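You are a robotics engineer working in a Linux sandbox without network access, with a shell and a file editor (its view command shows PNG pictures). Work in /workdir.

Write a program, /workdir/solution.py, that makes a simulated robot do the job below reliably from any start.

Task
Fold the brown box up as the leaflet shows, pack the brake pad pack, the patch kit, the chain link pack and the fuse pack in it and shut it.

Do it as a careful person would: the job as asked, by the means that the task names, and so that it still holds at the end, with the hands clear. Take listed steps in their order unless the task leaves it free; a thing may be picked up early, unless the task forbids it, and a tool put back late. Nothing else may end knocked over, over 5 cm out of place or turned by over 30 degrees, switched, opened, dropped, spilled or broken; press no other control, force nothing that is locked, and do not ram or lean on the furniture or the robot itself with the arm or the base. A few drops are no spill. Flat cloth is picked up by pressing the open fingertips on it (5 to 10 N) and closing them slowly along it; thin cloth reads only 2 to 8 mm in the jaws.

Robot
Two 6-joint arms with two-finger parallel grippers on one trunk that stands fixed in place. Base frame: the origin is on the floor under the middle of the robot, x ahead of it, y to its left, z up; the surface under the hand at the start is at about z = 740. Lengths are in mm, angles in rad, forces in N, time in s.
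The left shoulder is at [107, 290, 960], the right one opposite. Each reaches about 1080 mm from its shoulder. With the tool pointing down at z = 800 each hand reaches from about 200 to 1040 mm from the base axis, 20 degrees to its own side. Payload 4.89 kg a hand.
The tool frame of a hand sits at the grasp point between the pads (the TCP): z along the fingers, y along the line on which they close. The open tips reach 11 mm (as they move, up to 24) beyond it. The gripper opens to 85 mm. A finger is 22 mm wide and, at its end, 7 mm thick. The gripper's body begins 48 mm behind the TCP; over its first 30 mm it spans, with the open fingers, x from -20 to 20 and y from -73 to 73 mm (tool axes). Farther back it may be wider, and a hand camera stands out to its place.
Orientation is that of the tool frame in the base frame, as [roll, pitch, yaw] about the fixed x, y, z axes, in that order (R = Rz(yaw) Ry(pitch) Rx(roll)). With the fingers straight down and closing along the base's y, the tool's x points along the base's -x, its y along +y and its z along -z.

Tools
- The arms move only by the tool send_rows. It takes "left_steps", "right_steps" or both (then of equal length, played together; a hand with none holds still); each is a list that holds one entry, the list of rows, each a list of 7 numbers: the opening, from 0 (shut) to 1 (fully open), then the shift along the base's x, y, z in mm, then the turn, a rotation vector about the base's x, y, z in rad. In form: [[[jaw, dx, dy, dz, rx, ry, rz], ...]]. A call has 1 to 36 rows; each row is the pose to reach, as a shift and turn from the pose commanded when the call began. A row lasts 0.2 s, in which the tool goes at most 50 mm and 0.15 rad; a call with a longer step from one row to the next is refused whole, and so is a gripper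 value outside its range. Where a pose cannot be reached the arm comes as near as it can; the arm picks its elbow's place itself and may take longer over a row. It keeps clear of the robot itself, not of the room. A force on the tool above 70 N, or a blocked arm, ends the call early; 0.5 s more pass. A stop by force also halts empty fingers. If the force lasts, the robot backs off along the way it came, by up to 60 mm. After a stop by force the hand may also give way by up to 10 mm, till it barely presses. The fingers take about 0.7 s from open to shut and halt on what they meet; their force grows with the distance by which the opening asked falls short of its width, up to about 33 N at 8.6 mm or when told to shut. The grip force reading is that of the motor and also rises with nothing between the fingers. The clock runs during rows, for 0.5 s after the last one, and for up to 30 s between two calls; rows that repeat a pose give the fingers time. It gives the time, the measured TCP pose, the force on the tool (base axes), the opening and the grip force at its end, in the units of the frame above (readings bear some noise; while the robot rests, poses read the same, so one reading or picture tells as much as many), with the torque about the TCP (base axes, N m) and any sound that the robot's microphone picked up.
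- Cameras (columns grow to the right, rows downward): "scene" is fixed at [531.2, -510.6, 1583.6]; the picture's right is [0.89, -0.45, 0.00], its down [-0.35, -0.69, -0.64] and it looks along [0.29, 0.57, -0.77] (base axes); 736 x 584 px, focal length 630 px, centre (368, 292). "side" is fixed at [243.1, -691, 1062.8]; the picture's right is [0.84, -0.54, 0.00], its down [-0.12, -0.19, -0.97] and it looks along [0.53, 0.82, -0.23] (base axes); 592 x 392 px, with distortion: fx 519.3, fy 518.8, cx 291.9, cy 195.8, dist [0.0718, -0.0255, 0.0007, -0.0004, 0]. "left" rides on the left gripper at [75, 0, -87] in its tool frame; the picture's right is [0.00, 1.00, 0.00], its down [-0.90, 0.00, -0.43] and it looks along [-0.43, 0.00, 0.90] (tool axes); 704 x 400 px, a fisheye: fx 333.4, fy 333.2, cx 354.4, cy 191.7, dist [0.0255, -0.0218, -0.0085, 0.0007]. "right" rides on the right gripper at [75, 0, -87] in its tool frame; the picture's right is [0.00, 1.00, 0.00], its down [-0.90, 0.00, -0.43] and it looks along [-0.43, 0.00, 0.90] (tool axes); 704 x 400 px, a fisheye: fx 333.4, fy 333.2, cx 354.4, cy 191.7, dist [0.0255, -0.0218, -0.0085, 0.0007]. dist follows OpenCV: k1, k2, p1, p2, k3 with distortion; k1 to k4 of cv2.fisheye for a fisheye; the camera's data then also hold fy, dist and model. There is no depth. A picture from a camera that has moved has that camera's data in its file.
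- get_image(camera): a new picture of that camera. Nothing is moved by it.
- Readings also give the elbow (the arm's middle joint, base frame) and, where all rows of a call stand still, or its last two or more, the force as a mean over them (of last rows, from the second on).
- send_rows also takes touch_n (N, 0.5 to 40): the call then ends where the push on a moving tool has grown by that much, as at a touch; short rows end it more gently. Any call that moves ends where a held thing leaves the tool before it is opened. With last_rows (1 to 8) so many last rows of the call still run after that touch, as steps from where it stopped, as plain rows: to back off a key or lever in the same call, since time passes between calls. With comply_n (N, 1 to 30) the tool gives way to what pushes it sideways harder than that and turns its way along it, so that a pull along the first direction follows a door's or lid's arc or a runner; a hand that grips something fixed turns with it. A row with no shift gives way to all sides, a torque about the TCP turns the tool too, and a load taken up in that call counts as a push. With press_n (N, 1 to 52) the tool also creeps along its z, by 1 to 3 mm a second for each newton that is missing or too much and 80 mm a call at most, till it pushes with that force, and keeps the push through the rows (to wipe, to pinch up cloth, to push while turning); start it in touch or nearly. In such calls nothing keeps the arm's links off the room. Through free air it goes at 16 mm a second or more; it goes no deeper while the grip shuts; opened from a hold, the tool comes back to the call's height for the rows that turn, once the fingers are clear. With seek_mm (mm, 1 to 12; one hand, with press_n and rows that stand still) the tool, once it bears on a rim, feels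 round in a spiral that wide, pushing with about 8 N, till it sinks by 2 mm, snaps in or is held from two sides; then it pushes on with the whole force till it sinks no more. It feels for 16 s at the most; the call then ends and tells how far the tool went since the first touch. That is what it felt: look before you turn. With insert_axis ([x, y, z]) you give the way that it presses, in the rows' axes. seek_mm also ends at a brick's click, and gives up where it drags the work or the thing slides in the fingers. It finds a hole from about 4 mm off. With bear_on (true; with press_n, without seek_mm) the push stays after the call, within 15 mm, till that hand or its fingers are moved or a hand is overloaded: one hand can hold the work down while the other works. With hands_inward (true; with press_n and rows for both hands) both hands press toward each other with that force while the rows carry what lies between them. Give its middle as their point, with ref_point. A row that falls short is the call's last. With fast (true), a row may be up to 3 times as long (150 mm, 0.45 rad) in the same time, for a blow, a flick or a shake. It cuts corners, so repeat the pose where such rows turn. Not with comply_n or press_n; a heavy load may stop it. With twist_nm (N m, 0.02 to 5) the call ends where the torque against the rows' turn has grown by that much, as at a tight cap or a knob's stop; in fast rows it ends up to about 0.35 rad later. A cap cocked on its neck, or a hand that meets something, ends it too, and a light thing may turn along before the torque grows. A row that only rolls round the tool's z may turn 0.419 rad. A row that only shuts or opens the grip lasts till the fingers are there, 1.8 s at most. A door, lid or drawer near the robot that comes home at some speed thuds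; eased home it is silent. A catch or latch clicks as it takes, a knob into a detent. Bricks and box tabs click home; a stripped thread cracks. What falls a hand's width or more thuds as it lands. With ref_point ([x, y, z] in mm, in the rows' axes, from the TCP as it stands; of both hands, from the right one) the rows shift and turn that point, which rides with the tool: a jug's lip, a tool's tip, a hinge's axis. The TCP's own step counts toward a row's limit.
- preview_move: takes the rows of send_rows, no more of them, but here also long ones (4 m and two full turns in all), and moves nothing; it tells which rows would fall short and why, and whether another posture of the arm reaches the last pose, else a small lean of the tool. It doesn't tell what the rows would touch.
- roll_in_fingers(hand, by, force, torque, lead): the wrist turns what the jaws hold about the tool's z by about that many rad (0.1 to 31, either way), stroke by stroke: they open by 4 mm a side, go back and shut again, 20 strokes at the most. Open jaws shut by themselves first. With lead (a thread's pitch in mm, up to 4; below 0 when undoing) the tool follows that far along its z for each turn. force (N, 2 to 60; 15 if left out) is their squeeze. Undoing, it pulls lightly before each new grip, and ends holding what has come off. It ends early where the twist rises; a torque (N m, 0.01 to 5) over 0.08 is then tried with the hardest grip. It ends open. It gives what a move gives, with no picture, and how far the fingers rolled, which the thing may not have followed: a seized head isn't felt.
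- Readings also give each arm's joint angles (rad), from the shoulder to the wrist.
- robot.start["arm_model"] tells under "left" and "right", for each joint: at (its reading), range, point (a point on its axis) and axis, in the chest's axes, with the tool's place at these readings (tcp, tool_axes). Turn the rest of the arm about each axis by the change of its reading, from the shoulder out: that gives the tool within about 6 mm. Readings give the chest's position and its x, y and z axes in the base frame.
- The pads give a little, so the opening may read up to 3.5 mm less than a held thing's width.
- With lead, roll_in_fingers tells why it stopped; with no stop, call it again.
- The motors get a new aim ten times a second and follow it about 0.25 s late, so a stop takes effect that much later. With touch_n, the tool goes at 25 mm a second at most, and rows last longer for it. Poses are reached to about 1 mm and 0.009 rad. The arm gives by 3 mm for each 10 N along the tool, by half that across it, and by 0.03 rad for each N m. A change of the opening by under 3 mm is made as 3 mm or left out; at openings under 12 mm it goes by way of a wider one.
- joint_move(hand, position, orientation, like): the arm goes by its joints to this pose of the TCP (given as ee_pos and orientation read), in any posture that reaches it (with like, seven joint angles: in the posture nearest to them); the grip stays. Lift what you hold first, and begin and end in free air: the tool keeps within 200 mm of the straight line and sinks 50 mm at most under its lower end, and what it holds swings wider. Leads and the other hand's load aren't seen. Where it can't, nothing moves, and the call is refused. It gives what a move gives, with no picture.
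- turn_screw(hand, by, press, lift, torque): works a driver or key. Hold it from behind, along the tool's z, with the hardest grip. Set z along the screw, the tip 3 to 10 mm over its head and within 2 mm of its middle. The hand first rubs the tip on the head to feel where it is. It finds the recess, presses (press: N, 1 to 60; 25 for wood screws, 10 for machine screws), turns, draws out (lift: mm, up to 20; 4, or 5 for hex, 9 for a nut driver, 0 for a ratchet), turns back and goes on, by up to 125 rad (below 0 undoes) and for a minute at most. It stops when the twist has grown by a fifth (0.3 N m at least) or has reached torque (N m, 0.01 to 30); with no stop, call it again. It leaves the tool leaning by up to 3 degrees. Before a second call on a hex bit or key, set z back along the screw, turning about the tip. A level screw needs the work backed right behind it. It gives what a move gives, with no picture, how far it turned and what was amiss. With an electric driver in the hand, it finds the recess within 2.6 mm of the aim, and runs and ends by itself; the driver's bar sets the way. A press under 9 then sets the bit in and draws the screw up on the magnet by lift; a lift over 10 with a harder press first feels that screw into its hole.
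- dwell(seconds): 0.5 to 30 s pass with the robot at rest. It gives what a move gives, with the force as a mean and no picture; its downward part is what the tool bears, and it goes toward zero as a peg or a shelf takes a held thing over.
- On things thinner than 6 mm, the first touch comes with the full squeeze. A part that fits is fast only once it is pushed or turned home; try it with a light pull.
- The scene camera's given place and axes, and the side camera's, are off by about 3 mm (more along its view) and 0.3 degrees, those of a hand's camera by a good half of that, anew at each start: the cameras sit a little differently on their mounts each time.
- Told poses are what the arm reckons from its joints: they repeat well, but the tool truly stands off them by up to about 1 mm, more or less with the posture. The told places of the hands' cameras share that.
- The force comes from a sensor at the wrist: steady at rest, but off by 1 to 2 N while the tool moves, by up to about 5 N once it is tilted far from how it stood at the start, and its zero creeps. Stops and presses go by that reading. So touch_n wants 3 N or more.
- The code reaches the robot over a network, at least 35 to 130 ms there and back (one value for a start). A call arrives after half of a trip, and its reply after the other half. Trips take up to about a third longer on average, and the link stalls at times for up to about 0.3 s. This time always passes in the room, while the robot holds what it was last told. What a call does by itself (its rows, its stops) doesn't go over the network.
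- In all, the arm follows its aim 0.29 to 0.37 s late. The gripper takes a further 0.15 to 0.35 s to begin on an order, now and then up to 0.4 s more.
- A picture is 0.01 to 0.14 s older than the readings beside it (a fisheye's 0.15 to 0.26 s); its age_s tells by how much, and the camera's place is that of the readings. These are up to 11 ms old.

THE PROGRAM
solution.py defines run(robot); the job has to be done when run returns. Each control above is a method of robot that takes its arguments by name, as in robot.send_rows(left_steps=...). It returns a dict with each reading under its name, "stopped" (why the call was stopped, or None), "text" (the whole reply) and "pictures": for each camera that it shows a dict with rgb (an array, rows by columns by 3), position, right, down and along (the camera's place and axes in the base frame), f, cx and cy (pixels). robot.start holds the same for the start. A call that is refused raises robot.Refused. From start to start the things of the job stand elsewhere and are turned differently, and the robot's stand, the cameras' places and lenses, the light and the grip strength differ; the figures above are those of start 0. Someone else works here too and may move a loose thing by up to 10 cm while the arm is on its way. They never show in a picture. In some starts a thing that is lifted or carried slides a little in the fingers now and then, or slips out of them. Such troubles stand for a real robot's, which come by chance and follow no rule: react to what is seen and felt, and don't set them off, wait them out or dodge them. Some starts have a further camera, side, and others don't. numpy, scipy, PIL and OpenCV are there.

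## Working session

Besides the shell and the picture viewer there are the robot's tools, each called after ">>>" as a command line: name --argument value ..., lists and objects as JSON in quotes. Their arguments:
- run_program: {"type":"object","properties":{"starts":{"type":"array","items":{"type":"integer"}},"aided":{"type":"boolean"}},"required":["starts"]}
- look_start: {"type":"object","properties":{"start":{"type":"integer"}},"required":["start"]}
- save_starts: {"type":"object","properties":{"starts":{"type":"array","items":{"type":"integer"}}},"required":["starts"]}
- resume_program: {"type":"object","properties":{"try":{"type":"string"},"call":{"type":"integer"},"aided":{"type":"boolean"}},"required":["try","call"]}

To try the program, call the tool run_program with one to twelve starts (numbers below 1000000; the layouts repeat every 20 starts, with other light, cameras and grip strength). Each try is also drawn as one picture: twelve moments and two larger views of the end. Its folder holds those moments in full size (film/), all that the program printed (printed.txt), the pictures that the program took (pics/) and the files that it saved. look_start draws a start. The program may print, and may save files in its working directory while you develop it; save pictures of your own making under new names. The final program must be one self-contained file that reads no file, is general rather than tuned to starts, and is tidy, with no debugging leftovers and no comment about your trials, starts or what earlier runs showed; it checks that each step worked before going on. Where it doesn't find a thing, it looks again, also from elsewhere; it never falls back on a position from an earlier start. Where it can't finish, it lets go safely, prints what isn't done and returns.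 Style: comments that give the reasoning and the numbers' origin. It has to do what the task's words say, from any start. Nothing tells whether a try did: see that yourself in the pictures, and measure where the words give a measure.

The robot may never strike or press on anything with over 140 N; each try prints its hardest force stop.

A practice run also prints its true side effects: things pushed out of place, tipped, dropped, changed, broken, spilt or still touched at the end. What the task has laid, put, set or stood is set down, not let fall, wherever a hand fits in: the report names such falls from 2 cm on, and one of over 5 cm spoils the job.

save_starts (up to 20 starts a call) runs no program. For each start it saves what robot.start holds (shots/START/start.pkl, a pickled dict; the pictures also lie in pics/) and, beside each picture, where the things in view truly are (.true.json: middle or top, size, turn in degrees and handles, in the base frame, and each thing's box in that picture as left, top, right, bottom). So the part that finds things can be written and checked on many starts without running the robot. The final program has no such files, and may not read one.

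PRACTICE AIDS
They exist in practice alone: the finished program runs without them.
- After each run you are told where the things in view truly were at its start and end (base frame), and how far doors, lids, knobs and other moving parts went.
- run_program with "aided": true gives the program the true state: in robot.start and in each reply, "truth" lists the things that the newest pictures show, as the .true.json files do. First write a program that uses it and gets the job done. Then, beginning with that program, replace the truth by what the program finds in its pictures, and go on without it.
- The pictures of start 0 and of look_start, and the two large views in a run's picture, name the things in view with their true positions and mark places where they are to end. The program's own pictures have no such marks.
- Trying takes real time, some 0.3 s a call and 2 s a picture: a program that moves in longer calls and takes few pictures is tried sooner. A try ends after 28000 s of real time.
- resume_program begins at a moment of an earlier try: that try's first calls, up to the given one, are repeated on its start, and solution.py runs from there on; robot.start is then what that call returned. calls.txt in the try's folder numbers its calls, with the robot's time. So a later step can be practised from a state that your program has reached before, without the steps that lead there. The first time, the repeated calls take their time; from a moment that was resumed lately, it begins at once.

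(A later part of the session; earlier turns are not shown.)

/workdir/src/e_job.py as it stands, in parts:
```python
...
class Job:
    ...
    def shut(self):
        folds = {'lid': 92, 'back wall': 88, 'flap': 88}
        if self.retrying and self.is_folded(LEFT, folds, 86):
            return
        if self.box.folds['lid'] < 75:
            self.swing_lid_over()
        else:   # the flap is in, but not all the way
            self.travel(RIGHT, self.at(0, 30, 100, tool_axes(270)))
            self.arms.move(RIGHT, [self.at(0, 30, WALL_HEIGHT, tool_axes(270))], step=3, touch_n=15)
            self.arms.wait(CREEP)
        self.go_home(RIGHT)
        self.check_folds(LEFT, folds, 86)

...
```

>>> run_program --starts '[27,30,31,32,35,36,37,38]' --aided true

```text
start 27: the program ran to its end; ended at 783 s after 303 calls; force stops 0; side effects: none; picture: runs/034_start27/film.png
truly, at the start (base frame, mm): brown box middle [446.0, 136.0, 741.0], turned 179.0 degrees; brake pad pack middle [382.0, 441.0, 750.0], turned -111.0 degrees; brown box inside top [446.0, 134.0, 743.0], turned 179.0 degrees; patch kit middle [653.0, 437.0, 750.0], turned 33.0 degrees; chain link pack middle [517.0, 451.0, 749.0], turned 148.0 degrees; fuse pack middle [755.0, 360.0, 749.0], turned 72.0 degrees; brown box inner wall middle [450.0, 302.0, 741.0], turned to -0.0 degrees (shut 90.0, open 0.0); brown box back wall middle [444.0, 25.0, 741.0], turned to -0.0 degrees (shut 90.0, open 0.0); brown box wall top middle [449.0, 275.0, 741.0], turned to -0.0 degrees (shut 90.0, open 0.0); brown box right front ear middle [327.0, 251.0, 741.0], turned to -0.0 degrees (shut 90.0, open 0.0); brown box left back ear middle [565.0, 23.0, 741.0], turned to 0.0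 degrees (shut 90.0, open 0.0); brown box front wall middle [448.0, 247.0, 741.0], turned to -0.0 degrees (shut 90.0, open 0.0); brown box left side middle [567.0, 133.0, 741.0], turned to 0.0 degrees (shut 90.0, open 0.0); brown box lid middle [441.0, -81.0, 741.0], turned to 0.0 degrees (shut 90.0, open 0.0); brown box right back ear middle [323.0, 28.0, 741.0], turned to 0.0 degrees (shut 90.0, open 0.0); brown box right side middle [325.0, 138.0, 741.0], turned to -0.0 degrees (shut 90.0, open 0.0)
truly, at the end (base frame, mm): brown box middle [456.0, 143.0, 741.0], turned 180.0 degrees; brown box inside top [456.0, 141.0, 743.0], turned 180.0 degrees; patch kit middle [493.0, 180.0, 753.0], turned 0.0 degrees; chain link pack middle [418.0, 180.0, 752.0], turned 180.0 degrees; fuse pack middle [493.0, 113.0, 752.0], turned 0.0 degrees; brown box wall top middle [457.0, 226.0, 790.0], turned to 91.6 degrees (shut 90.0, open 0.0); brown box front wall middle [457.0, 230.0, 766.0], turned to 89.4 degrees (shut 90.0, open 0.0); brown box lid flap middle [457.0, 218.0, 771.0], turned to 87.1 degrees (shut 90.0, open 0.0); brown box inner wall middle [457.0, 222.0, 766.0], turned to 87.6 degrees (shut 90.0, open 0.0); brown box right front ear middle [389.0, 226.0, 766.0], turned to 89.6 degrees (shut 90.0, open 0.0); brown box left front ear middle [524.0, 226.0, 766.0], turned to 89.6 degrees (shut 90.0, open 0.0); brown box lid middle [456.0, 136.0, 791.0], turned to 92.5 degrees (shut 90.0, open 0.0); brown box right lid wing middle [364.0, 139.0, 772.0], turned to 90.2 degrees (shut 90.0, open 0.0); brown box right side middle [360.0, 143.0, 766.0], turned to 89.5 degrees (shut 90.0, open 0.0); brown box left lid wing middle [548.0, 138.0, 772.0], turned to 91.7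 degrees (shut 90.0, open 0.0); brown box left side middle [553.0, 142.0, 766.0], turned to 89.5 degrees (shut 90.0, open 0.0)
truly, parts that move: brown box inner wall turns from 90 (shut) to 0 (open) degrees: -0 at the start, -0 to 136 on the way, 87.6 at the end; brown box back wall turns from 90 (shut) to 0 (open) degrees: -0 at the start, -2 to 90.5 on the way, 87.4 at the end; brown box wall top turns from 90 (shut) to 0 (open) degrees: -0 at the start, -1.2 to 94 on the way, 91.6 at the end; brown box right front ear turns from 90 (shut) to 0 (open) degrees: -0 at the start, -39.7 to 151.7 on the way, 89.6 at the end; brown box left back ear turns from 90 (shut) to 0 (open) degrees: 0 at the start, -43.8 to 151.3 on the way, 89.4 at the end; brown box front wall turns from 90 (shut) to 0 (open) degrees: -0 at the start, -0.1 to 90.6 on the way, 89.4 at the end; brown box left side turns from 90 (shut) to 0 (open) degrees: 0 at the start, 0 to 150.6 on the way, 89.5 at the end; brown box lid turns from 90 (shut) to 0 (open) degrees: 0 at the start, -0.4 to 92.5 on the way, 92.5 at the end
The box is folded, packed and shut.

start 30: the program ran to its end; ended at 955 s after 401 calls; force stops 0; side effects: none; picture: runs/034_start30/film.png
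truly, at the start (base frame, mm): brown box middle [509.0, 112.0, 741.0], turned 173.0 degrees; brake pad pack middle [646.0, 541.0, 750.0], turned 66.0 degrees; brown box inside top [508.0, 110.0, 743.0], turned 173.0 degrees; patch kit middle [546.0, 561.0, 750.0], turned -87.0 degrees; chain link pack middle [536.0, 370.0, 749.0], turned -28.0 degrees; fuse pack middle [710.0, 368.0, 749.0], turned -66.0 degrees; brown box back wall middle [495.0, 1.0, 741.0], turned to -0.0 degrees (shut 90.0, open 0.0); brown box right back ear middle [375.0, 16.0, 741.0], turned to 0.0 degrees (shut 90.0, open 0.0); brown box right side middle [388.0, 126.0, 741.0], turned to 0.0 degrees (shut 90.0, open 0.0); brown box left back ear middle [616.0, -13.0, 741.0], turned to 0.0 degrees (shut 90.0, open 0.0); brown box left side middle [629.0, 97.0, 741.0], turned to 0.0 degrees (shut 90.0, open 0.0); brown box lid middle [483.0, -104.0, 741.0], turned to 0.0 degrees (shut 90.0, open 0.0); brown box front wall middle [522.0, 222.0, 741.0], turned to -0.0 degrees (shut 90.0, open 0.0); brown box right lid wing middle [372.0, -94.0, 741.0], turned to 0.0 degrees (shut 90.0, open 0.0); brown box right front ear middle [402.0, 237.0, 741.0], turned to -0.0 degrees (shut 90.0, open 0.0); brown box inner wall middle [528.0, 277.0, 741.0], turned to -0.0 degrees (shut 90.0, open 0.0)
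truly, at the end (base frame, mm): brown box middle [502.0, 271.0, 741.0], turned 175.0 degrees; brake pad pack middle [462.0, 243.0, 753.0], turned 175.0 degrees; brown box inside top [502.0, 269.0, 743.0], turned 175.0 degrees; patch kit middle [541.0, 271.0, 763.0], turned -5.0 degrees; chain link pack middle [468.0, 307.0, 752.0], turned -4.0 degrees; fuse pack middle [537.0, 236.0, 752.0], turned -5.0 degrees; brown box lid flap middle [482.0, 38.0, 899.0], turned to 59.2 degrees (shut 90.0, open 0.0); brown box wall top middle [509.0, 354.0, 790.0], turned to 91.1 degrees (shut 90.0, open 0.0); brown box right lid wing middle [396.0, 105.0, 834.0], turned to 91.3 degrees (shut 90.0, open 0.0); brown box lid middle [486.0, 85.0, 819.0], turned to 29.8 degrees (shut 90.0, open 0.0); brown box right side middle [406.0, 279.0, 766.0], turned to 89.8 degrees (shut 90.0, open 0.0); brown box right front ear middle [442.0, 360.0, 766.0], turned to 89.6 degrees (shut 90.0, open 0.0); brown box inner wall middle [509.0, 350.0, 766.0], turned to 88.1 degrees (shut 90.0, open 0.0); brown box front wall middle [509.0, 357.0, 766.0], turned to 89.4 degrees (shut 90.0, open 0.0); brown box left lid wing middle [578.0, 89.0, 834.0], turned to 92.8 degrees (shut 90.0, open 0.0); brown box right back ear middle [426.0, 194.0, 766.0], turned to 89.6 degrees (shut 90.0, open 0.0)
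truly, parts that move: brown box back wall turns from 90 (shut) to 0 (open) degrees: -0 at the start, -1.7 to 90.5 on the way, 19 at the end; brown box right back ear turns from 90 (shut) to 0 (open) degrees: 0 at the start, -43.8 to 152.4 on the way, 89.6 at the end; brown box right side turns from 90 (shut) to 0 (open) degrees: 0 at the start, 0 to 150.6 on the way, 89.8 at the end; brown box left back ear turns from 90 (shut) to 0 (open) degrees: 0 at the start, -46.4 to 152.4 on the way, 89.6 at the end; brown box left side turns from 90 (shut) to 0 (open) degrees: 0 at the start, 0 to 151.3 on the way, 89.8 at the end; brown box lid turns from 90 (shut) to 0 (open) degrees: 0 at the start, -1.5 to 73 on the way, 29.8 at the end; brown box front wall turns from 90 (shut) to 0 (open) degrees: -0 at the start, -0 to 90.6 on the way, 89.4 at the end; brown box right lid wing turns from 90 (shut) to 0 (open) degrees: 0 at the start, 0 to 155.5 on the way, 91.3 at the end
pack the patch kit: the patch kit is not in the fingers
pack the patch kit: a finger landed on something at the patch kit
shut the lid: the lid stands at 41 degrees
shut the lid: the box is nowhere to be seen
shut the lid: the box is nowhere to be seen
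shut the lid: the box is nowhere to be seen
Not done: shut the lid

start 31: the program ran to its end; ended at 912 s after 344 calls; force stops 0; side effects: none; picture: runs/034_start31/film.png
truly, at the start (base frame, mm): brown box middle [707.0, 91.0, 741.0], turned 169.0 degrees; brake pad pack middle [604.0, 331.0, 750.0], turned 23.0 degrees; brown box inside top [706.0, 89.0, 743.0], turned 169.0 degrees; patch kit middle [725.0, 444.0, 750.0], turned -148.0 degrees; chain link pack middle [881.0, 292.0, 749.0], turned 160.0 degrees; fuse pack middle [864.0, 432.0, 749.0], turned 27.0 degrees; brown box right back ear middle [567.0, 4.0, 741.0], turned to 0.0 degrees (shut 90.0, open 0.0); brown box right lid wing middle [557.0, -105.0, 741.0], turned to 0.0 degrees (shut 90.0, open 0.0); brown box lid middle [666.0, -123.0, 741.0], turned to 0.0 degrees (shut 90.0, open 0.0); brown box back wall middle [686.0, -19.0, 741.0], turned to -0.0 degrees (shut 90.0, open 0.0); brown box right side middle [588.0, 113.0, 741.0], turned to 0.0 degrees (shut 90.0, open 0.0); brown box lid flap middle [647.0, -222.0, 741.0], turned to 0.0 degrees (shut 90.0, open 0.0); brown box left lid wing middle [775.0, -147.0, 741.0], turned to 0.0 degrees (shut 90.0, open 0.0); brown box left back ear middle [805.0, -41.0, 741.0], turned to 0.0 degrees (shut 90.0, open 0.0); brown box right front ear middle [609.0, 224.0, 741.0], turned to -0.0 degrees (shut 90.0, open 0.0); brown box left side middle [826.0, 68.0, 741.0], turned to 0.0 degrees (shut 90.0, open 0.0)
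truly, at the end (base frame, mm): brown box middle [691.0, 94.0, 741.0], turned 176.0 degrees; brake pad pack middle [651.0, 66.0, 753.0], turned -4.0 degrees; brown box inside top [691.0, 93.0, 743.0], turned 176.0 degrees; patch kit middle [732.0, 129.0, 753.0], turned 177.0 degrees; chain link pack middle [655.0, 134.0, 752.0], turned 177.0 degrees; fuse pack middle [728.0, 61.0, 752.0], turned -4.0 degrees; brown box wall top middle [697.0, 178.0, 791.0], turned to 88.7 degrees (shut 90.0, open 0.0); brown box front wall middle [697.0, 181.0, 766.0], turned to 89.4 degrees (shut 90.0, open 0.0); brown box lid flap middle [696.0, 170.0, 771.0], turned to 87.2 degrees (shut 90.0, open 0.0); brown box inner wall middle [697.0, 174.0, 767.0], turned to 90.5 degrees (shut 90.0, open 0.0); brown box right front ear middle [629.0, 182.0, 766.0], turned to 89.6 degrees (shut 90.0, open 0.0); brown box left front ear middle [764.0, 173.0, 766.0], turned to 89.6 degrees (shut 90.0, open 0.0); brown box lid middle [690.0, 87.0, 791.0], turned to 92.4 degrees (shut 90.0, open 0.0); brown box right lid wing middle [599.0, 97.0, 772.0], turned to 90.7 degrees (shut 90.0, open 0.0); brown box right side middle [594.0, 101.0, 766.0], turned to 89.2 degrees (shut 90.0, open 0.0); brown box left lid wing middle [782.0, 84.0, 772.0], turned to 92.5 degrees (shut 90.0, open 0.0)
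truly, parts that move: brown box right back ear turns from 90 (shut) to 0 (open) degrees: 0 at the start, -34.6 to 152.1 on the way, 89.4 at the end; brown box right lid wing turns from 90 (shut) to 0 (open) degrees: 0 at the start, 0 to 154.8 on the way, 90.7 at the end; brown box lid turns from 90 (shut) to 0 (open) degrees: 0 at the start, -0.3 to 92.4 on the way, 92.4 at the end; brown box back wall turns from 90 (shut) to 0 (open) degrees: -0 at the start, -1.7 to 90.5 on the way, 87.4 at the end; brown box right side turns from 90 (shut) to 0 (open) degrees: 0 at the start, 0 to 148.3 on the way, 89.2 at the end; brown box lid flap turns from 90 (shut) to 0 (open) degrees: 0 at the start, 0 to 107.4 on the way, 87.2 at the end; brown box left lid wing turns from 90 (shut) to 0 (open) degrees: 0 at the start, 0 to 158.3 on the way, 92.5 at the end; brown box left back ear turns from 90 (shut) to 0 (open) degrees: 0 at the start, -36.3 to 151.9 on the way, 89.4 at the end
fold the near wing: the near wing stands at 4 degrees
The box is folded, packed and shut.

start 32: the program ran to its end; ended at 832 s after 333 calls; force stops 0; side effects: none; picture: runs/034_start32/film.png
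truly, at the start (base frame, mm): brown box middle [724.0, 109.0, 741.0], turned 168.0 degrees; brake pad pack middle [497.0, 430.0, 750.0], turned -164.0 degrees; brown box inside top [724.0, 107.0, 743.0], turned 168.0 degrees; patch kit middle [646.0, 383.0, 750.0], turned 173.0 degrees; chain link pack middle [633.0, 472.0, 749.0], turned 7.0 degrees; fuse pack middle [862.0, 346.0, 749.0], turned 166.0 degrees; brown box right back ear middle [582.0, 26.0, 741.0], turned to 0.0 degrees (shut 90.0, open 0.0); brown box right lid wing middle [569.0, -83.0, 741.0], turned to 0.0 degrees (shut 90.0, open 0.0); brown box right side middle [606.0, 134.0, 741.0], turned to 0.0 degrees (shut 90.0, open 0.0); brown box back wall middle [700.0, 0.0, 741.0], turned to -0.0 degrees (shut 90.0, open 0.0); brown box lid middle [678.0, -104.0, 741.0], turned to 0.0 degrees (shut 90.0, open 0.0); brown box right front ear middle [629.0, 244.0, 741.0], turned to -0.0 degrees (shut 90.0, open 0.0); brown box lid flap middle [657.0, -203.0, 741.0], turned to 0.0 degrees (shut 90.0, open 0.0); brown box left back ear middle [819.0, -25.0, 741.0], turned to 0.0 degrees (shut 90.0, open 0.0); brown box left lid wing middle [786.0, -130.0, 741.0], turned to 0.0 degrees (shut 90.0, open 0.0); brown box front wall middle [747.0, 217.0, 741.0], turned to -0.0 degrees (shut 90.0, open 0.0)
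truly, at the end (base frame, mm): brown box middle [625.0, 136.0, 741.0], turned -177.0 degrees; brake pad pack middle [589.0, 103.0, 753.0], turned -176.0 degrees; brown box inside top [625.0, 134.0, 743.0], turned -177.0 degrees; patch kit middle [661.0, 174.0, 753.0], turned -177.0 degrees; chain link pack middle [585.0, 170.0, 752.0], turned 3.0 degrees; fuse pack middle [661.0, 112.0, 752.0], turned -177.0 degrees; brown box wall top middle [620.0, 219.0, 791.0], turned to 89.8 degrees (shut 90.0, open 0.0); brown box front wall middle [620.0, 223.0, 766.0], turned to 89.4 degrees (shut 90.0, open 0.0); brown box lid flap middle [621.0, 211.0, 770.0], turned to 86.9 degrees (shut 90.0, open 0.0); brown box inner wall middle [621.0, 216.0, 766.0], turned to 89.3 degrees (shut 90.0, open 0.0); brown box right front ear middle [553.0, 216.0, 766.0], turned to 89.6 degrees (shut 90.0, open 0.0); brown box left front ear middle [688.0, 223.0, 766.0], turned to 89.6 degrees (shut 90.0, open 0.0); brown box lid middle [625.0, 129.0, 790.0], turned to 92.7 degrees (shut 90.0, open 0.0); brown box right lid wing middle [533.0, 127.0, 771.0], turned to 91.2 degrees (shut 90.0, open 0.0); brown box right side middle [528.0, 131.0, 766.0], turned to 89.3 degrees (shut 90.0, open 0.0); brown box left lid wing middle [716.0, 137.0, 771.0], turned to 91.7 degrees (shut 90.0, open 0.0)
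truly, parts that move: brown box right back ear turns from 90 (shut) to 0 (open) degrees: 0 at the start, -42.3 to 152.1 on the way, 89.4 at the end; brown box right lid wing turns from 90 (shut) to 0 (open) degrees: 0 at the start, 0 to 156.3 on the way, 91.2 at the end; brown box right side turns from 90 (shut) to 0 (open) degrees: 0 at the start, 0 to 150.2 on the way, 89.3 at the end; brown box back wall turns from 90 (shut) to 0 (open) degrees: -0 at the start, -1.5 to 90.5 on the way, 87.4 at the end; brown box lid turns from 90 (shut) to 0 (open) degrees: 0 at the start, -0.4 to 92.7 on the way, 92.7 at the end; brown box right front ear turns from 90 (shut) to 0 (open) degrees: -0 at the start, -42.4 to 154.2 on the way, 89.6 at the end; brown box lid flap turns from 90 (shut) to 0 (open) degrees: 0 at the start, 0 to 106.6 on the way, 86.9 at the end; brown box left back ear turns from 90 (shut) to 0 (open) degrees: 0 at the start, -38.9 to 153.9 on the way, 89.4 at the end
The box is folded, packed and shut.

start 35: the program ran to its end; ended at 822 s after 315 calls; force stops 0; side effects: none; picture: runs/034_start35/film.png
truly, at the start (base frame, mm): brown box middle [672.0, 13.0, 741.0], turned 180.0 degrees; brake pad pack middle [756.0, 452.0, 750.0], turned 90.0 degrees; brown box inside top [672.0, 11.0, 743.0], turned 180.0 degrees; patch kit middle [567.0, 288.0, 750.0], turned 100.0 degrees; chain link pack middle [874.0, 301.0, 749.0], turned 110.0 degrees; fuse pack middle [681.0, 366.0, 749.0], turned -150.0 degrees; brown box right side middle [550.0, 13.0, 741.0], turned to 0.0 degrees (shut 90.0, open 0.0); brown box right back ear middle [550.0, -97.0, 741.0], turned to 0.0 degrees (shut 90.0, open 0.0); brown box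 right front ear middle [551.0, 126.0, 741.0], turned to -0.0 degrees (shut 90.0, open 0.0); brown box back wall middle [671.0, -99.0, 741.0], turned to -0.0 degrees (shut 90.0, open 0.0); brown box front wall middle [672.0, 124.0, 741.0], turned to -0.0 degrees (shut 90.0, open 0.0); brown box right lid wing middle [559.0, -207.0, 741.0], turned to 0.0 degrees (shut 90.0, open 0.0); brown box wall top middle [673.0, 152.0, 741.0], turned to -0.0 degrees (shut 90.0, open 0.0); brown box inner wall middle [673.0, 179.0, 741.0], turned to -0.0 degrees (shut 90.0, open 0.0); brown box lid middle [670.0, -205.0, 741.0], turned to 0.0 degrees (shut 90.0, open 0.0); brown box left side middle [793.0, 12.0, 741.0], turned to 0.0 degrees (shut 90.0, open 0.0)
truly, at the end (base frame, mm): brown box middle [633.0, 17.0, 741.0], turned -177.0 degrees; brake pad pack middle [596.0, -14.0, 753.0], turned -177.0 degrees; brown box inside top [633.0, 16.0, 743.0], turned -177.0 degrees; patch kit middle [669.0, 58.0, 753.0], turned -177.0 degrees; chain link pack middle [593.0, 53.0, 752.0], turned -177.0 degrees; fuse pack middle [672.0, -11.0, 752.0], turned -177.0 degrees; brown box wall top middle [629.0, 101.0, 790.0], turned to 92.2 degrees (shut 90.0, open 0.0); brown box front wall middle [628.0, 104.0, 766.0], turned to 89.4 degrees (shut 90.0, open 0.0); brown box inner wall middle [629.0, 97.0, 766.0], turned to 86.9 degrees (shut 90.0, open 0.0); brown box lid flap middle [629.0, 93.0, 768.0], turned to 86.2 degrees (shut 90.0, open 0.0); brown box right front ear middle [561.0, 98.0, 766.0], turned to 89.6 degrees (shut 90.0, open 0.0); brown box left front ear middle [696.0, 104.0, 766.0], turned to 89.6 degrees (shut 90.0, open 0.0); brown box lid middle [633.0, 10.0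, 789.0], turned to 93.5 degrees (shut 90.0, open 0.0); brown box right lid wing middle [541.0, 9.0, 770.0], turned to 91.0 degrees (shut 90.0, open 0.0); brown box right side middle [536.0, 13.0, 766.0], turned to 89.7 degrees (shut 90.0, open 0.0); brown box left lid wing middle [724.0, 18.0, 770.0], turned to 93.0 degrees (shut 90.0, open 0.0)
truly, parts that move: brown box right side turns from 90 (shut) to 0 (open) degrees: 0 at the start, 0 to 151.2 on the way, 89.7 at the end; brown box right back ear turns from 90 (shut) to 0 (open) degrees: 0 at the start, -46.3 to 151.6 on the way, 89.4 at the end; brown box right front ear turns from 90 (shut) to 0 (open) degrees: -0 at the start, -46.4 to 152.3 on the way, 89.6 at the end; brown box back wall turns from 90 (shut) to 0 (open) degrees: -0 at the start, -1.5 to 90.5 on the way, 87.5 at the end; brown box front wall turns from 90 (shut) to 0 (open) degrees: -0 at the start, -0.2 to 90.6 on the way, 89.4 at the end; brown box right lid wing turns from 90 (shut) to 0 (open) degrees: 0 at the start, 0 to 155.9 on the way, 91 at the end; brown box wall top turns from 90 (shut) to 0 (open) degrees: -0 at the start, -1.7 to 95.1 on the way, 92.2 at the end; brown box inner wall turns from 90 (shut) to 0 (open) degrees: -0 at the start, -0 to 137.2 on the way, 86.9 at the end
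The box is folded, packed and shut.

start 36: the program ran to its end; ended at 838 s after 314 calls; force stops 0; side effects: none; picture: runs/034_start36/film.png
truly, at the start (base frame, mm): brown box middle [499.0, 146.0, 741.0], turned -177.0 degrees; brake pad pack middle [451.0, 459.0, 750.0], turned 62.0 degrees; brown box inside top [499.0, 144.0, 743.0], turned -177.0 degrees; patch kit middle [699.0, 340.0, 750.0], turned 71.0 degrees; chain link pack middle [758.0, 544.0, 749.0], turned 118.0 degrees; fuse pack middle [552.0, 546.0, 749.0], turned 1.0 degrees; brown box back wall middle [506.0, 35.0, 741.0], turned to -0.0 degrees (shut 90.0, open 0.0); brown box right back ear middle [385.0, 28.0, 741.0], turned to 0.0 degrees (shut 90.0, open 0.0); brown box lid middle [512.0, -71.0, 741.0], turned to 0.0 degrees (shut 90.0, open 0.0); brown box right side middle [378.0, 139.0, 741.0], turned to 0.0 degrees (shut 90.0, open 0.0); brown box right lid wing middle [401.0, -81.0, 741.0], turned to 0.0 degrees (shut 90.0, open 0.0); brown box left back ear middle [626.0, 42.0, 741.0], turned to 0.0 degrees (shut 90.0, open 0.0); brown box left side middle [620.0, 153.0, 741.0], turned to 0.0 degrees (shut 90.0, open 0.0); brown box left lid wing middle [623.0, -68.0, 741.0], turned to 0.0 degrees (shut 90.0, open 0.0); brown box front wall middle [493.0, 257.0, 741.0], turned to -0.0 degrees (shut 90.0, open 0.0); brown box lid flap middle [518.0, -173.0, 741.0], turned to 0.0 degrees (shut 90.0, open 0.0)
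truly, at the end (base frame, mm): brown box middle [511.0, 155.0, 741.0], turned -176.0 degrees; brake pad pack middle [474.0, 123.0, 753.0], turned 5.0 degrees; brown box inside top [511.0, 154.0, 743.0], turned -176.0 degrees; patch kit middle [543.0, 196.0, 753.0], turned 5.0 degrees; chain link pack middle [471.0, 190.0, 752.0], turned -175.0 degrees; fuse pack middle [551.0, 129.0, 752.0], turned 4.0 degrees; brown box wall top middle [505.0, 239.0, 790.0], turned to 91.1 degrees (shut 90.0, open 0.0); brown box front wall middle [504.0, 242.0, 766.0], turned to 89.4 degrees (shut 90.0, open 0.0); brown box inner wall middle [505.0, 235.0, 766.0], turned to 88.1 degrees (shut 90.0, open 0.0); brown box lid flap middle [505.0, 230.0, 768.0], turned to 86.5 degrees (shut 90.0, open 0.0); brown box right front ear middle [438.0, 233.0, 766.0], turned to 89.6 degrees (shut 90.0, open 0.0); brown box left front ear middle [572.0, 244.0, 766.0], turned to 89.6 degrees (shut 90.0, open 0.0); brown box lid middle [512.0, 148.0, 790.0], turned to 93.2 degrees (shut 90.0, open 0.0); brown box right lid wing middle [420.0, 144.0, 771.0], turned to 91.6 degrees (shut 90.0, open 0.0); brown box right side middle [415.0, 148.0, 766.0], turned to 90.4 degrees (shut 90.0, open 0.0); brown box left lid wing middle [602.0, 158.0, 771.0], turned to 93.8 degrees (shut 90.0, open 0.0)
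truly, parts that move: brown box back wall turns from 90 (shut) to 0 (open) degrees: -0 at the start, -1.8 to 90.5 on the way, 87.5 at the end; brown box right back ear turns from 90 (shut) to 0 (open) degrees: 0 at the start, -48.9 to 151.5 on the way, 89.5 at the end; brown box lid turns from 90 (shut) to 0 (open) degrees: 0 at the start, -0.6 to 93.2 on the way, 93.2 at the end; brown box right side turns from 90 (shut) to 0 (open) degrees: 0 at the start, 0 to 151.9 on the way, 90.4 at the end; brown box right lid wing turns from 90 (shut) to 0 (open) degrees: 0 at the start, 0 to 155.9 on the way, 91.6 at the end; brown box left back ear turns from 90 (shut) to 0 (open) degrees: 0 at the start, -53.4 to 151.5 on the way, 89.5 at the end; brown box left side turns from 90 (shut) to 0 (open) degrees: 0 at the start, 0 to 153.2 on the way, 90.4 at the end; brown box left lid wing turns from 90 (shut) to 0 (open) degrees: 0 at the start, 0 to 159.6 on the way, 93.8 at the end
The box is folded, packed and shut.

start 37: the program ran to its end; ended at 870 s after 327 calls; force stops 0; side effects: none; picture: runs/034_start37/film.png
truly, at the start (base frame, mm): brown box middle [709.0, 34.0, 741.0], turned -161.0 degrees; brake pad pack middle [884.0, 374.0, 750.0], turned 38.0 degrees; brown box inside top [710.0, 32.0, 743.0], turned -161.0 degrees; patch kit middle [645.0, 424.0, 750.0], turned 78.0 degrees; chain link pack middle [765.0, 309.0, 749.0], turned 79.0 degrees; fuse pack middle [852.0, 239.0, 749.0], turned 95.0 degrees; brown box right back ear middle [630.0, -110.0, 741.0], turned to 0.0 degrees (shut 90.0, open 0.0); brown box right side middle [594.0, -5.0, 741.0], turned to 0.0 degrees (shut 90.0, open 0.0); brown box right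 lid wing middle [675.0, -210.0, 741.0], turned to 0.0 degrees (shut 90.0, open 0.0); brown box back wall middle [745.0, -71.0, 741.0], turned to -0.0 degrees (shut 90.0, open 0.0); brown box right front ear middle [558.0, 102.0, 741.0], turned to -0.0 degrees (shut 90.0, open 0.0); brown box lid middle [779.0, -172.0, 741.0], turned to 0.0 degrees (shut 90.0, open 0.0); brown box inner wall middle [656.0, 192.0, 741.0], turned to -0.0 degrees (shut 90.0, open 0.0); brown box front wall middle [673.0, 139.0, 741.0], turned to -0.0 degrees (shut 90.0, open 0.0); brown box lid flap middle [812.0, -268.0, 741.0], turned to 0.0 degrees (shut 90.0, open 0.0); brown box wall top middle [664.0, 166.0, 741.0], turned to -0.0 degrees (shut 90.0, open 0.0)
truly, at the end (base frame, mm): brown box middle [654.0, 16.0, 741.0], turned -172.0 degrees; brake pad pack middle [620.0, -20.0, 753.0], turned 8.0 degrees; brown box inside top [654.0, 14.0, 743.0], turned -172.0 degrees; patch kit middle [684.0, 57.0, 753.0], turned -171.0 degrees; chain link pack middle [611.0, 46.0, 752.0], turned 8.0 degrees; fuse pack middle [697.0, -10.0, 752.0], turned -172.0 degrees; brown box wall top middle [642.0, 99.0, 790.0], turned to 92.2 degrees (shut 90.0, open 0.0); brown box front wall middle [641.0, 102.0, 766.0], turned to 89.4 degrees (shut 90.0, open 0.0); brown box inner wall middle [642.0, 95.0, 766.0], turned to 87.0 degrees (shut 90.0, open 0.0); brown box lid flap middle [643.0, 91.0, 769.0], turned to 86.6 degrees (shut 90.0, open 0.0); brown box right front ear middle [575.0, 89.0, 766.0], turned to 89.6 degrees (shut 90.0, open 0.0); brown box left front ear middle [708.0, 108.0, 766.0], turned to 89.6 degrees (shut 90.0, open 0.0); brown box lid middle [655.0, 9.0, 790.0],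 turned to 93.1 degrees (shut 90.0, open 0.0); brown box right lid wing middle [564.0, -1.0, 771.0], turned to 91.0 degrees (shut 90.0, open 0.0); brown box right side middle [558.0, 2.0, 766.0], turned to 89.8 degrees (shut 90.0, open 0.0); brown box left lid wing middle [745.0, 25.0, 771.0], turned to 91.8 degrees (shut 90.0, open 0.0)
truly, parts that move: brown box right back ear turns from 90 (shut) to 0 (open) degrees: 0 at the start, -50.4 to 152.5 on the way, 89.4 at the end; brown box right side turns from 90 (shut) to 0 (open) degrees: 0 at the start, 0 to 152.3 on the way, 89.8 at the end; brown box right lid wing turns from 90 (shut) to 0 (open) degrees: 0 at the start, 0 to 156 on the way, 91 at the end; brown box back wall turns from 90 (shut) to 0 (open) degrees: -0 at the start, -0.9 to 90.5 on the way, 87.4 at the end; brown box right front ear turns from 90 (shut) to 0 (open) degrees: -0 at the start, -50.5 to 152.7 on the way, 89.6 at the end; brown box lid turns from 90 (shut) to 0 (open) degrees: 0 at the start, -0.4 to 93.1 on the way, 93.1 at the end; brown box inner wall turns from 90 (shut) to 0 (open) degrees: -0 at the start, -0 to 137.1 on the way, 87 at the end; brown box front wall turns from 90 (shut) to 0 (open) degrees: -0 at the start, -0.2 to 90.6 on the way, 89.4 at the end
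The box is folded, packed and shut.

start 38: the program ran to its end; ended at 920 s after 355 calls; force stops 0; side effects: none; picture: runs/034_start38/film.png
truly, at the start (base frame, mm): brown box middle [593.0, 42.0, 741.0], turned -173.0 degrees; brake pad pack middle [515.0, 318.0, 750.0], turned -161.0 degrees; brown box inside top [593.0, 41.0, 743.0], turned -173.0 degrees; patch kit middle [741.0, 426.0, 750.0], turned 168.0 degrees; chain link pack middle [602.0, 293.0, 749.0], turned 171.0 degrees; fuse pack middle [562.0, 399.0, 749.0], turned -14.0 degrees; brown box back wall middle [607.0, -68.0, 741.0], turned to -0.0 degrees (shut 90.0, open 0.0); brown box right back ear middle [487.0, -83.0, 741.0], turned to 0.0 degrees (shut 90.0, open 0.0); brown box right side middle [473.0, 27.0, 741.0], turned to 0.0 degrees (shut 90.0, open 0.0); brown box lid middle [620.0, -173.0, 741.0], turned to 0.0 degrees (shut 90.0, open 0.0); brown box left back ear middle [727.0, -52.0, 741.0], turned to 0.0 degrees (shut 90.0, open 0.0); brown box right lid wing middle [511.0, -190.0, 741.0], turned to 0.0 degrees (shut 90.0, open 0.0); brown box left side middle [713.0, 58.0, 741.0], turned to 0.0 degrees (shut 90.0, open 0.0); brown box front wall middle [579.0, 153.0, 741.0], turned to -0.0 degrees (shut 90.0, open 0.0); brown box right front ear middle [459.0, 139.0, 741.0], turned to -0.0 degrees (shut 90.0, open 0.0); brown box wall top middle [575.0, 180.0, 741.0], turned to -0.0 degrees (shut 90.0, open 0.0)
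truly, at the end (base frame, mm): brown box middle [578.0, 41.0, 741.0], turned -175.0 degrees; brake pad pack middle [542.0, 7.0, 753.0], turned -175.0 degrees; brown box inside top [579.0, 40.0, 743.0], turned -175.0 degrees; patch kit middle [612.0, 81.0, 753.0], turned 5.0 degrees; chain link pack middle [535.0, 74.0, 752.0], turned -175.0 degrees; fuse pack middle [619.0, 13.0, 752.0], turned 5.0 degrees; brown box wall top middle [571.0, 125.0, 790.0], turned to 92.6 degrees (shut 90.0, open 0.0); brown box front wall middle [571.0, 128.0, 766.0], turned to 89.4 degrees (shut 90.0, open 0.0); brown box inner wall middle [572.0, 121.0, 766.0], turned to 86.6 degrees (shut 90.0, open 0.0); brown box lid flap middle [572.0, 116.0, 769.0], turned to 86.5 degrees (shut 90.0, open 0.0); brown box right front ear middle [504.0, 119.0, 766.0], turned to 89.6 degrees (shut 90.0, open 0.0); brown box left front ear middle [639.0, 130.0, 766.0], turned to 89.6 degrees (shut 90.0, open 0.0); brown box lid middle [579.0, 34.0, 790.0], turned to 93.1 degrees (shut 90.0, open 0.0); brown box right lid wing middle [488.0, 30.0, 771.0], turned to 91.6 degrees (shut 90.0, open 0.0); brown box right side middle [482.0, 33.0, 766.0], turned to 89.5 degrees (shut 90.0, open 0.0); brown box left lid wing middle [669.0, 45.0, 771.0], turned to 93.6 degrees (shut 90.0, open 0.0)
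truly, parts that move: brown box back wall turns from 90 (shut) to 0 (open) degrees: -0 at the start, -1.4 to 90.5 on the way, 87.4 at the end; brown box right back ear turns from 90 (shut) to 0 (open) degrees: 0 at the start, -41.7 to 152.2 on the way, 89.4 at the end; brown box right side turns from 90 (shut) to 0 (open) degrees: 0 at the start, 0 to 150 on the way, 89.5 at the end; brown box lid turns from 90 (shut) to 0 (open) degrees: 0 at the start, -0.3 to 93.1 on the way, 93.1 at the end; brown box left back ear turns from 90 (shut) to 0 (open) degrees: 0 at the start, -41.9 to 151.7 on the way, 89.4 at the end; brown box right lid wing turns from 90 (shut) to 0 (open) degrees: 0 at the start, 0 to 156.6 on the way, 91.6 at the end; brown box left side turns from 90 (shut) to 0 (open) degrees: 0 at the start, 0 to 150.1 on the way, 89.6 at the end; brown box front wall turns from 90 (shut) to 0 (open) degrees: -0 at the start, -0.2 to 90.7 on the way, 89.4 at the end
fold the near side: something lies beside the near side
fold the near wing: the near wing stands at 4 degrees
The box is folded, packed and shut.
```

```bash
cd /workdir
./lg 34_30 | sed -n '/pack the patch kit (/,/pack the chain/p' | grep -v go_home | cut -c1-150 | sed -E 's/ F\[[^]]*\]//; s/^ *([0-9]+) [0-9.]+ /\1 /'; ./lg 34_30 | sed -n '/== shut the lid/,$p' | cut -c1-140 | sed 's/swing_lid_over//' | head -42
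```

```text
== pack the patch kit (call 248, t 686)
249 l look_down_on:1132 tip[47.4 414.6 140.2] w84.9 
 250 PACK pic[38] locate_pack:1141 patch kit ok=True [72 36 21] err [1.8 -0.2] 0.1 true [44 431 10]
 250 PACK pic[38] locate_pack:1146 chain link pack ok=True [54 38 18] err [-0.2 -0.1] -0.8 true [43 240 9]
251 l pick:1156 tip[46 431.3 64.9] w84.9 
 252 PACK pic[39] pick:1158 patch kit ok=True [72 36 21] err [0.6 0.3] 0.2 true [44 431 10]
253 l pick:1171 tip[44.6 431.4 38] w48.1 
254 l pick:1172 tip[44.5 431.6 8.9] w48.1 
255 l pick:1173 tip[44.4 431.7 7.3] w36.1 
256 l put:1193 tip[-0.8 165 70.2] w36.1 
257 l put:1202 tip[0.9 164.9 7.4] w36.1 TOUCH
258 l put:1205 tip[0.8 165 8.1] w40.7 
259 l put:1206 tip[0.9 165.1 109.9] w40.7 
260 l look_down_on:1132 tip[0.1 164.6 140.2] w85.1 
 261 PACK pic[40] locate_pack:1141 patch kit ok=True [72 36 21] err [1 -0.1] -0.3 true [1 165 10]
 261 PACK pic[40] locate_pack:1146 brake pad pack ok=True [66 46 20] err [-0.1 -0.9] -0.1 true [-38 -30 13]
 261 PACK pic[40] locate_pack:1146 chain link pack ok=True [54 38 18] err [0.1 0.6] -0.3 true [43 240 9]
 261 PACK pic[40] locate_pack:1146 fuse pack ok=True [56 40 19] err [1.1 0.6] 0.2 true [217 246 9]
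262 l pick:1156 tip[1.6 164.7 64.8] w85.1 
 263 PACK pic[41] pick:1158 patch kit ok=True [72 36 21] err [0.3 -0.2] -0.4 true [1 165 10]
264 l pick:1171 tip[1.6 165.2 37.3] w48.1 
265 l pick:1172 tip[1.8 165.2 8.6] w48.1 
266 l pick:1173 tip[1.7 165.2 6.9] w36.1 
268 l put:1193 tip[38 36.8 72.2] w0.0 BOX 482 131 y-2.8 t0
268 l put:1193 tip[38 36.8 72.2] w0.0 
PRINT pack the patch kit: the patch kit is not in the fingers
269 l let_go:1288 tip[37.8 36.7 110.3] w0.0 
270 r let_go:1288 tip[-22 -288 289.7] w85.1 
271 r regain_box:837 tip[-39.8 -249.6 270] w85.1 
272 l regain_box:837 tip[-40.3 150 269.6] w84.9 
 274 SEE pic[42, 43] regain_box:838 ok=True n530 sh0.91 sp0.43 err [0.1 0.3 -0.2] -0.3 0.2s 
275 l look_down_on:1132 tip[1.1 165.7 140.6] w84.9 
 276 PACK pic[44] locate_pack:1141 patch kit ok=False [72 36 21] err [-15.7 49.8] -44.4 true [19 116 36]
277 l look_down_on:1132 tip[39.8 -0.2 159.1] w84.9 
 278 PACK pic[45] locate_pack:1141 patch kit ok=False [72 36 21] err [-15.7 49.8] -44.4 true [19 116 36]
279 l look_down_on:1132 tip[-72.8 194.8 290.4] w84.9 
 280 PACK pic[46] locate_pack:1141 patch kit ok=True [72 36 21] err [11.1 -7.8] 3.7 true [19 116 36]
281 l look_down_on:1132 tip[31 109.2 139.7] w84.9 
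 282 PACK pic[47] locate_pack:1146 brake pad pack ok=True [66 46 20] err [-0.1 -0.3] 0.3 true [-38 -32 13]
 282 PACK pic[47] locate_pack:1146 chain link pack ok=True [54 38 18] err [-0.3 0.6] -0.5 true [41 241 9]
283 l pick:1156 tip[29.9 109.1 65.2] w84.9 
 284 PACK pic[48] pick:1158 patch kit ok=False [72 36 21] err [11.1 -7.8] 3.7 true [19 116 36]
285 l look_down_on:1132 tip[30.2 109.1 140.3] w84.9 
 286 PACK pic[49] locate_pack:1141 patch kit ok=False [72 36 21] err [11.1 -7.8] 3.7 true [19 116 36]
287 l look_down_on:1132 tip[40.4 0.3 159.8] w84.9 
 288 PACK pic[50] locate_pack:1141 patch kit ok=False [72 36 21] err [11.1 -7.8] 3.7 true [19 116 36]
289 l look_down_on:1132 tip[-73.1 194.8 290.3] w84.9 
 290 PACK pic[51] locate_pack:1141 patch kit ok=True [72 36 21] err [11.6 -7.7] 3.8 true [19 116 36]
291 l look_down_on:1132 tip[31 109.2 139.7] w84.9 
 292 PACK pic[52] locate_pack:1146 brake pad pack ok=True [66 46 20] err [-0.1 -0.5] 0.2 true [-38 -32 13]
 292 PACK pic[52] locate_pack:1146 chain link pack ok=True [54 38 18] err [-0.3 0.3] -0.3 true [41 241 9]
293 l pick:1171 tip[30.7 109 39.5] w52.0 BOX 490 147 y-4.4 t0
294 l pick:1172 tip[31.1 109.9 37.1] w51.5 BOX 491 148 y-4.5 t0 TOUCH
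PRINT pack the patch kit: a finger landed on something at the patch kit
295 l let_go:1288 tip[30.8 109.7 109.1] w48.3 
296 r let_go:1288 tip[-38.7 -249.8 289.9] w85.1 
297 r regain_box:837 tip[-39.7 -249.9 270.6] w85.1 
298 l regain_box:837 tip[-40.2 150.3 270.1] w85.1 LID=-2
 300 SEE pic[53, 54] regain_box:838 ok=True n570 sh0.80 sp0.48 err [0.4 -1.8 -0.2] 0.0 0.2s 
301 l look_down_on:1132 tip[20.1 94.8 140.2] w85.1 
 302 PACK pic[55] locate_pack:1141 patch kit ok=True [72 21 36] err [-0.4 -0.4] 0.3 true [21 124 18]
 302 PACK pic[55] locate_pack:1146 brake pad pack ok=True [66 46 20] err [-0.1 -1] -0.4 true [-38 -29 13]
 302 PACK pic[55] locate_pack:1146 chain link pack ok=True [54 38 18] err [-0.2 -0] -0.6 true [27 227 9]
303 l pick:1156 tip[20.8 124.1 65.4] w85.1 
 304 PACK pic[56] pick:1158 patch kit ok=True [72 21 36] err [0.1 -0.1] -0.0 true [21 124 18]
305 l pick:1171 tip[21.5 124.1 51.2] w32.9 
306 l pick:1172 tip[21.6 123.9 7.6] w32.9 
307 l pick:1173 tip[21.5 123.9 6.7] w20.7 
308 l put:1193 tip[38.2 37.1 72.4] w20.7 BW=34
 309 SEE pic[57] put:1196 ok=True n74 sh0.95 sp1.42 err [-0.4 -1 -0.2] -0.1 0.1s 
310 l put:1200 tip[38.2 37.1 72.4] w20.7 
311 l put:1202 tip[38 36.8 9.8] w20.7 TOUCH
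312 l put:1205 tip[38 36.8 10] w26.0 
313 l put:1206 tip[37.6 37.2 109.8] w26.0 
314 l look_down_on:1132 tip[37.6 36.5 139.9] w85.1 
 315 PACK pic[58] locate_pack:1141 patch kit ok=True [72 21 36] err [1.1 -0.1] -0.3 true [38 37 21]
 315 PACK pic[58] locate_pack:1146 chain link pack ok=True [54 38 18] err [0.2 0.5] -0.3 true [27 227 9]
 done: Sn=90 Sf=90 Enf=90 Enb=90 Efb=90 FW=89 IW=87 BW=34 LID=-2 Wn=91 WT=92 FL=51 Wf=93 Eff=90
== pack the chain link pack (call 315, t 802)
== shut the lid (call 345, t 857)
 346 860.7 l go_home:757 tip[-40.7 189.8 169.2] F[0 -0 -0] w84.9 
 347 SEE pic[67] :1236 ok=True n108 sh0.85 sp0.79 err [-0.3 -0.6 -0.2] -0.2 0.1s 
 348 862.5 r go_home:757 tip[-40 -290.3 269.6] F[1 0 0] w85.1 
 349 866.6 l land:889 tip[0.1 76.9 73.8] F[-1 1 2] w0.0 
 350 868.3 l land:890 tip[0.2 77 60] F[-1 2 3] w0.0 TOUCH
 351 870.2 l pin:904 tip[0.2 77.1 59.7] F[-4 0 16] w0.0 
 352 874.2 r :1250 tip[-0.8 -354.3 72.2] F[4 -2 1] w85.1 
 354 884.3 r :1251 tip[0.8 -52.8 63.8] F[2 -1 0] w85.1 IW=88 BW=40 LID=46 WT=91 FL=62 BOX 502 271 y-4.7 t0
 355 885.4 l :1261 tip[-0.1 77.3 54.7] F[-1 2 0] w0.0 
 356 887.2 l :1263 tip[0.3 122.6 72.1] F[-1 1 0] w0.0 
 357 888.4 r :1264 tip[0.9 -51.7 57.9] F[2 -1 0] w85.1 
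 358 890.3 l :1266 tip[0.2 130.4 56.4] F[0 1 0] w0.0 
 359 893.1 l :1268 tip[0.4 84.4 56] F[-0 1 0] w0.0 LID=44
 360 895.2 r :1269 tip[0.8 -51.1 41] F[3 -2 0] w85.1 BW=41
 361 898.0 l :1270 tip[0.3 130.9 97.9] F[-0 0 -0] w0.0 
 362 899.5 r :1271 tip[0.7 -51.3 30.4] F[2 -1 0] w85.1 
 363 906.1 wait FL[-0 0 -0] FR[2 -2 0] 
 364 909.7 r :1274 tip[1 -88 120.2] F[2 -1 -1] w85.1 LID=38 FL=59
 365 913.8 r go_home:757 tip[-39.4 -289.8 270.8] F[0 0 0] w85.1 BW=19
 366 917.8 l go_home:757 tip[-19.8 190.5 169.5] F[-0 0 -0] w85.1 
 367 SEE pic[68] is_folded:872 ok=False n21 sh0.13 sp2.50 err [1 -113.7 -0.2] 0.3 0.1s 
 368 919.8 l go_home:757 tip[30 239.9 170] F[-0 0 -0] w85.1 
 369 SEE pic[69] is_folded:872 ok=False n41 sh0.27 sp9.58 err [33.3 -249.1 -0.2] 20.6 0.1s 
 369 FOLD lid False ['pic68 60 m-0.16', 'pic69 48 m-0.21'] true 38.5
PRINT shut the lid: the lid stands at 41 degrees
 370 921.4 l let_go:1288 tip[30.1 239.9 190.3] F[-0 0 -1] w85.1 
 371 922.3 r let_go:1288 tip[-40.2 -290.1 290.3] F[-0 0 -0] w85.1 
 372 924.1 r regain_box:837 tip[-40 -250.4 270.2] F[0 -0 0] w85.1 
 373 926.2 l regain_box:837 tip[-40.6 149.9 269.9] F[0 1 -1] w85.1 LID=30
 375 SEE pic[70, 71] regain_box:838 ok=False n125 sh0.28 sp2.95 err [2.5 -105 -0.2] 2.6 0.2s 
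 376 928.6 r regain_box:837 tip[-39.7 -249.5 370] F[1 0 -0] w85.1 
 377 930.6 l regain_box:837 tip[-39.4 150.1 370.1] F[-0 0 -1] w85.1 
 379 SEE pic[72, 73] regain_box:838 ok=False n176 sh0.31 sp0.52 err [1.5 -146 -0.2] 0.1 0.2s 
PRINT shut the lid: the box is nowhere to be seen
 380 932.0 l let_go:1288 tip[-39.5 150.3 390] F[0 1 -1] w85.1 
 381 933.0 r let_go:1288 tip[-39.9 -249.6 389.3] F[1 1 -1] w85.1 
 382 934.9 r regain_box:837 tip[-39.2 -250 270.5] F[0 0 1] w85.1 
 383 937.1 l regain_box:837 tip[-40.5 149.5 270.1] F[0 1 0] w85.1 
 385 SEE pic[74, 75] regain_box:838 ok=False n129 sh0.28 sp1.74 err [2.7 -108.2 -0.2] 2.6 0.2s 
 386 939.5 r regain_box:837 tip[-40.6 -249.7 370.2] F[-0 0 -0] w85.1 
 387 941.5 l regain_box:837 tip[-39.8 149.5 369.6] F[-0 0 -1] w85.1 
```

```bash
cd /workdir && ./lg 34_30 | grep -E "BW=|LID=" | sed -n '1,14p' | cut -c1-150 | grep -v done; python3 dev/rp.py 34_30 raw 3 0.7 44 45 48 53 67 72; ls runs/034_start30/film
```

```text
 140 401.6 l latch_front:1096 tip[-48.2 82.9 26] F[0 -0 0] w60.7 BW=-2 BOX 478 131 y-3.1 t2
 142 405.3 r latch_front:1098 tip[65.9 80.9 58.1] F[1 0 0] w0.0 BW=-0 WT=93 BOX 479 132 y-3.0 t0
 216 615.3 r haul:1053 tip[-45.2 -55.2 224.7] F[-3 -1 -3] w2.8 BW=90 FL=31
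 218 627.9 r haul:1057 tip[-45.2 -156 268.4] F[-1 1 1] w60.5 BW=39 BOX 482 133 y-3.0 t0
 298 774.8 l regain_box:837 tip[-40.2 150.3 270.1] F[0 0 -1] w85.1 LID=-2
 308 791.1 l put:1193 tip[38.2 37.1 72.4] F[0 1 -1] w20.7 BW=34
 354 884.3 r swing_lid_over:1251 tip[0.8 -52.8 63.8] F[2 -1 0] w85.1 IW=88 BW=40 LID=46 WT=91 FL=62 BOX 502 271 y-4.7 t0
 359 893.1 l swing_lid_over:1268 tip[0.4 84.4 56] F[-0 1 0] w0.0 LID=44
 360 895.2 r swing_lid_over:1269 tip[0.8 -51.1 41] F[3 -2 0] w85.1 BW=41
00_0s.png
01_38s.png
02_75s.png
03_111s.png
04_165s.png
05_236s.png
06_296s.png
07_422s.png
08_586s.png
09_732s.png
10_857s.png
11_955s.png
```

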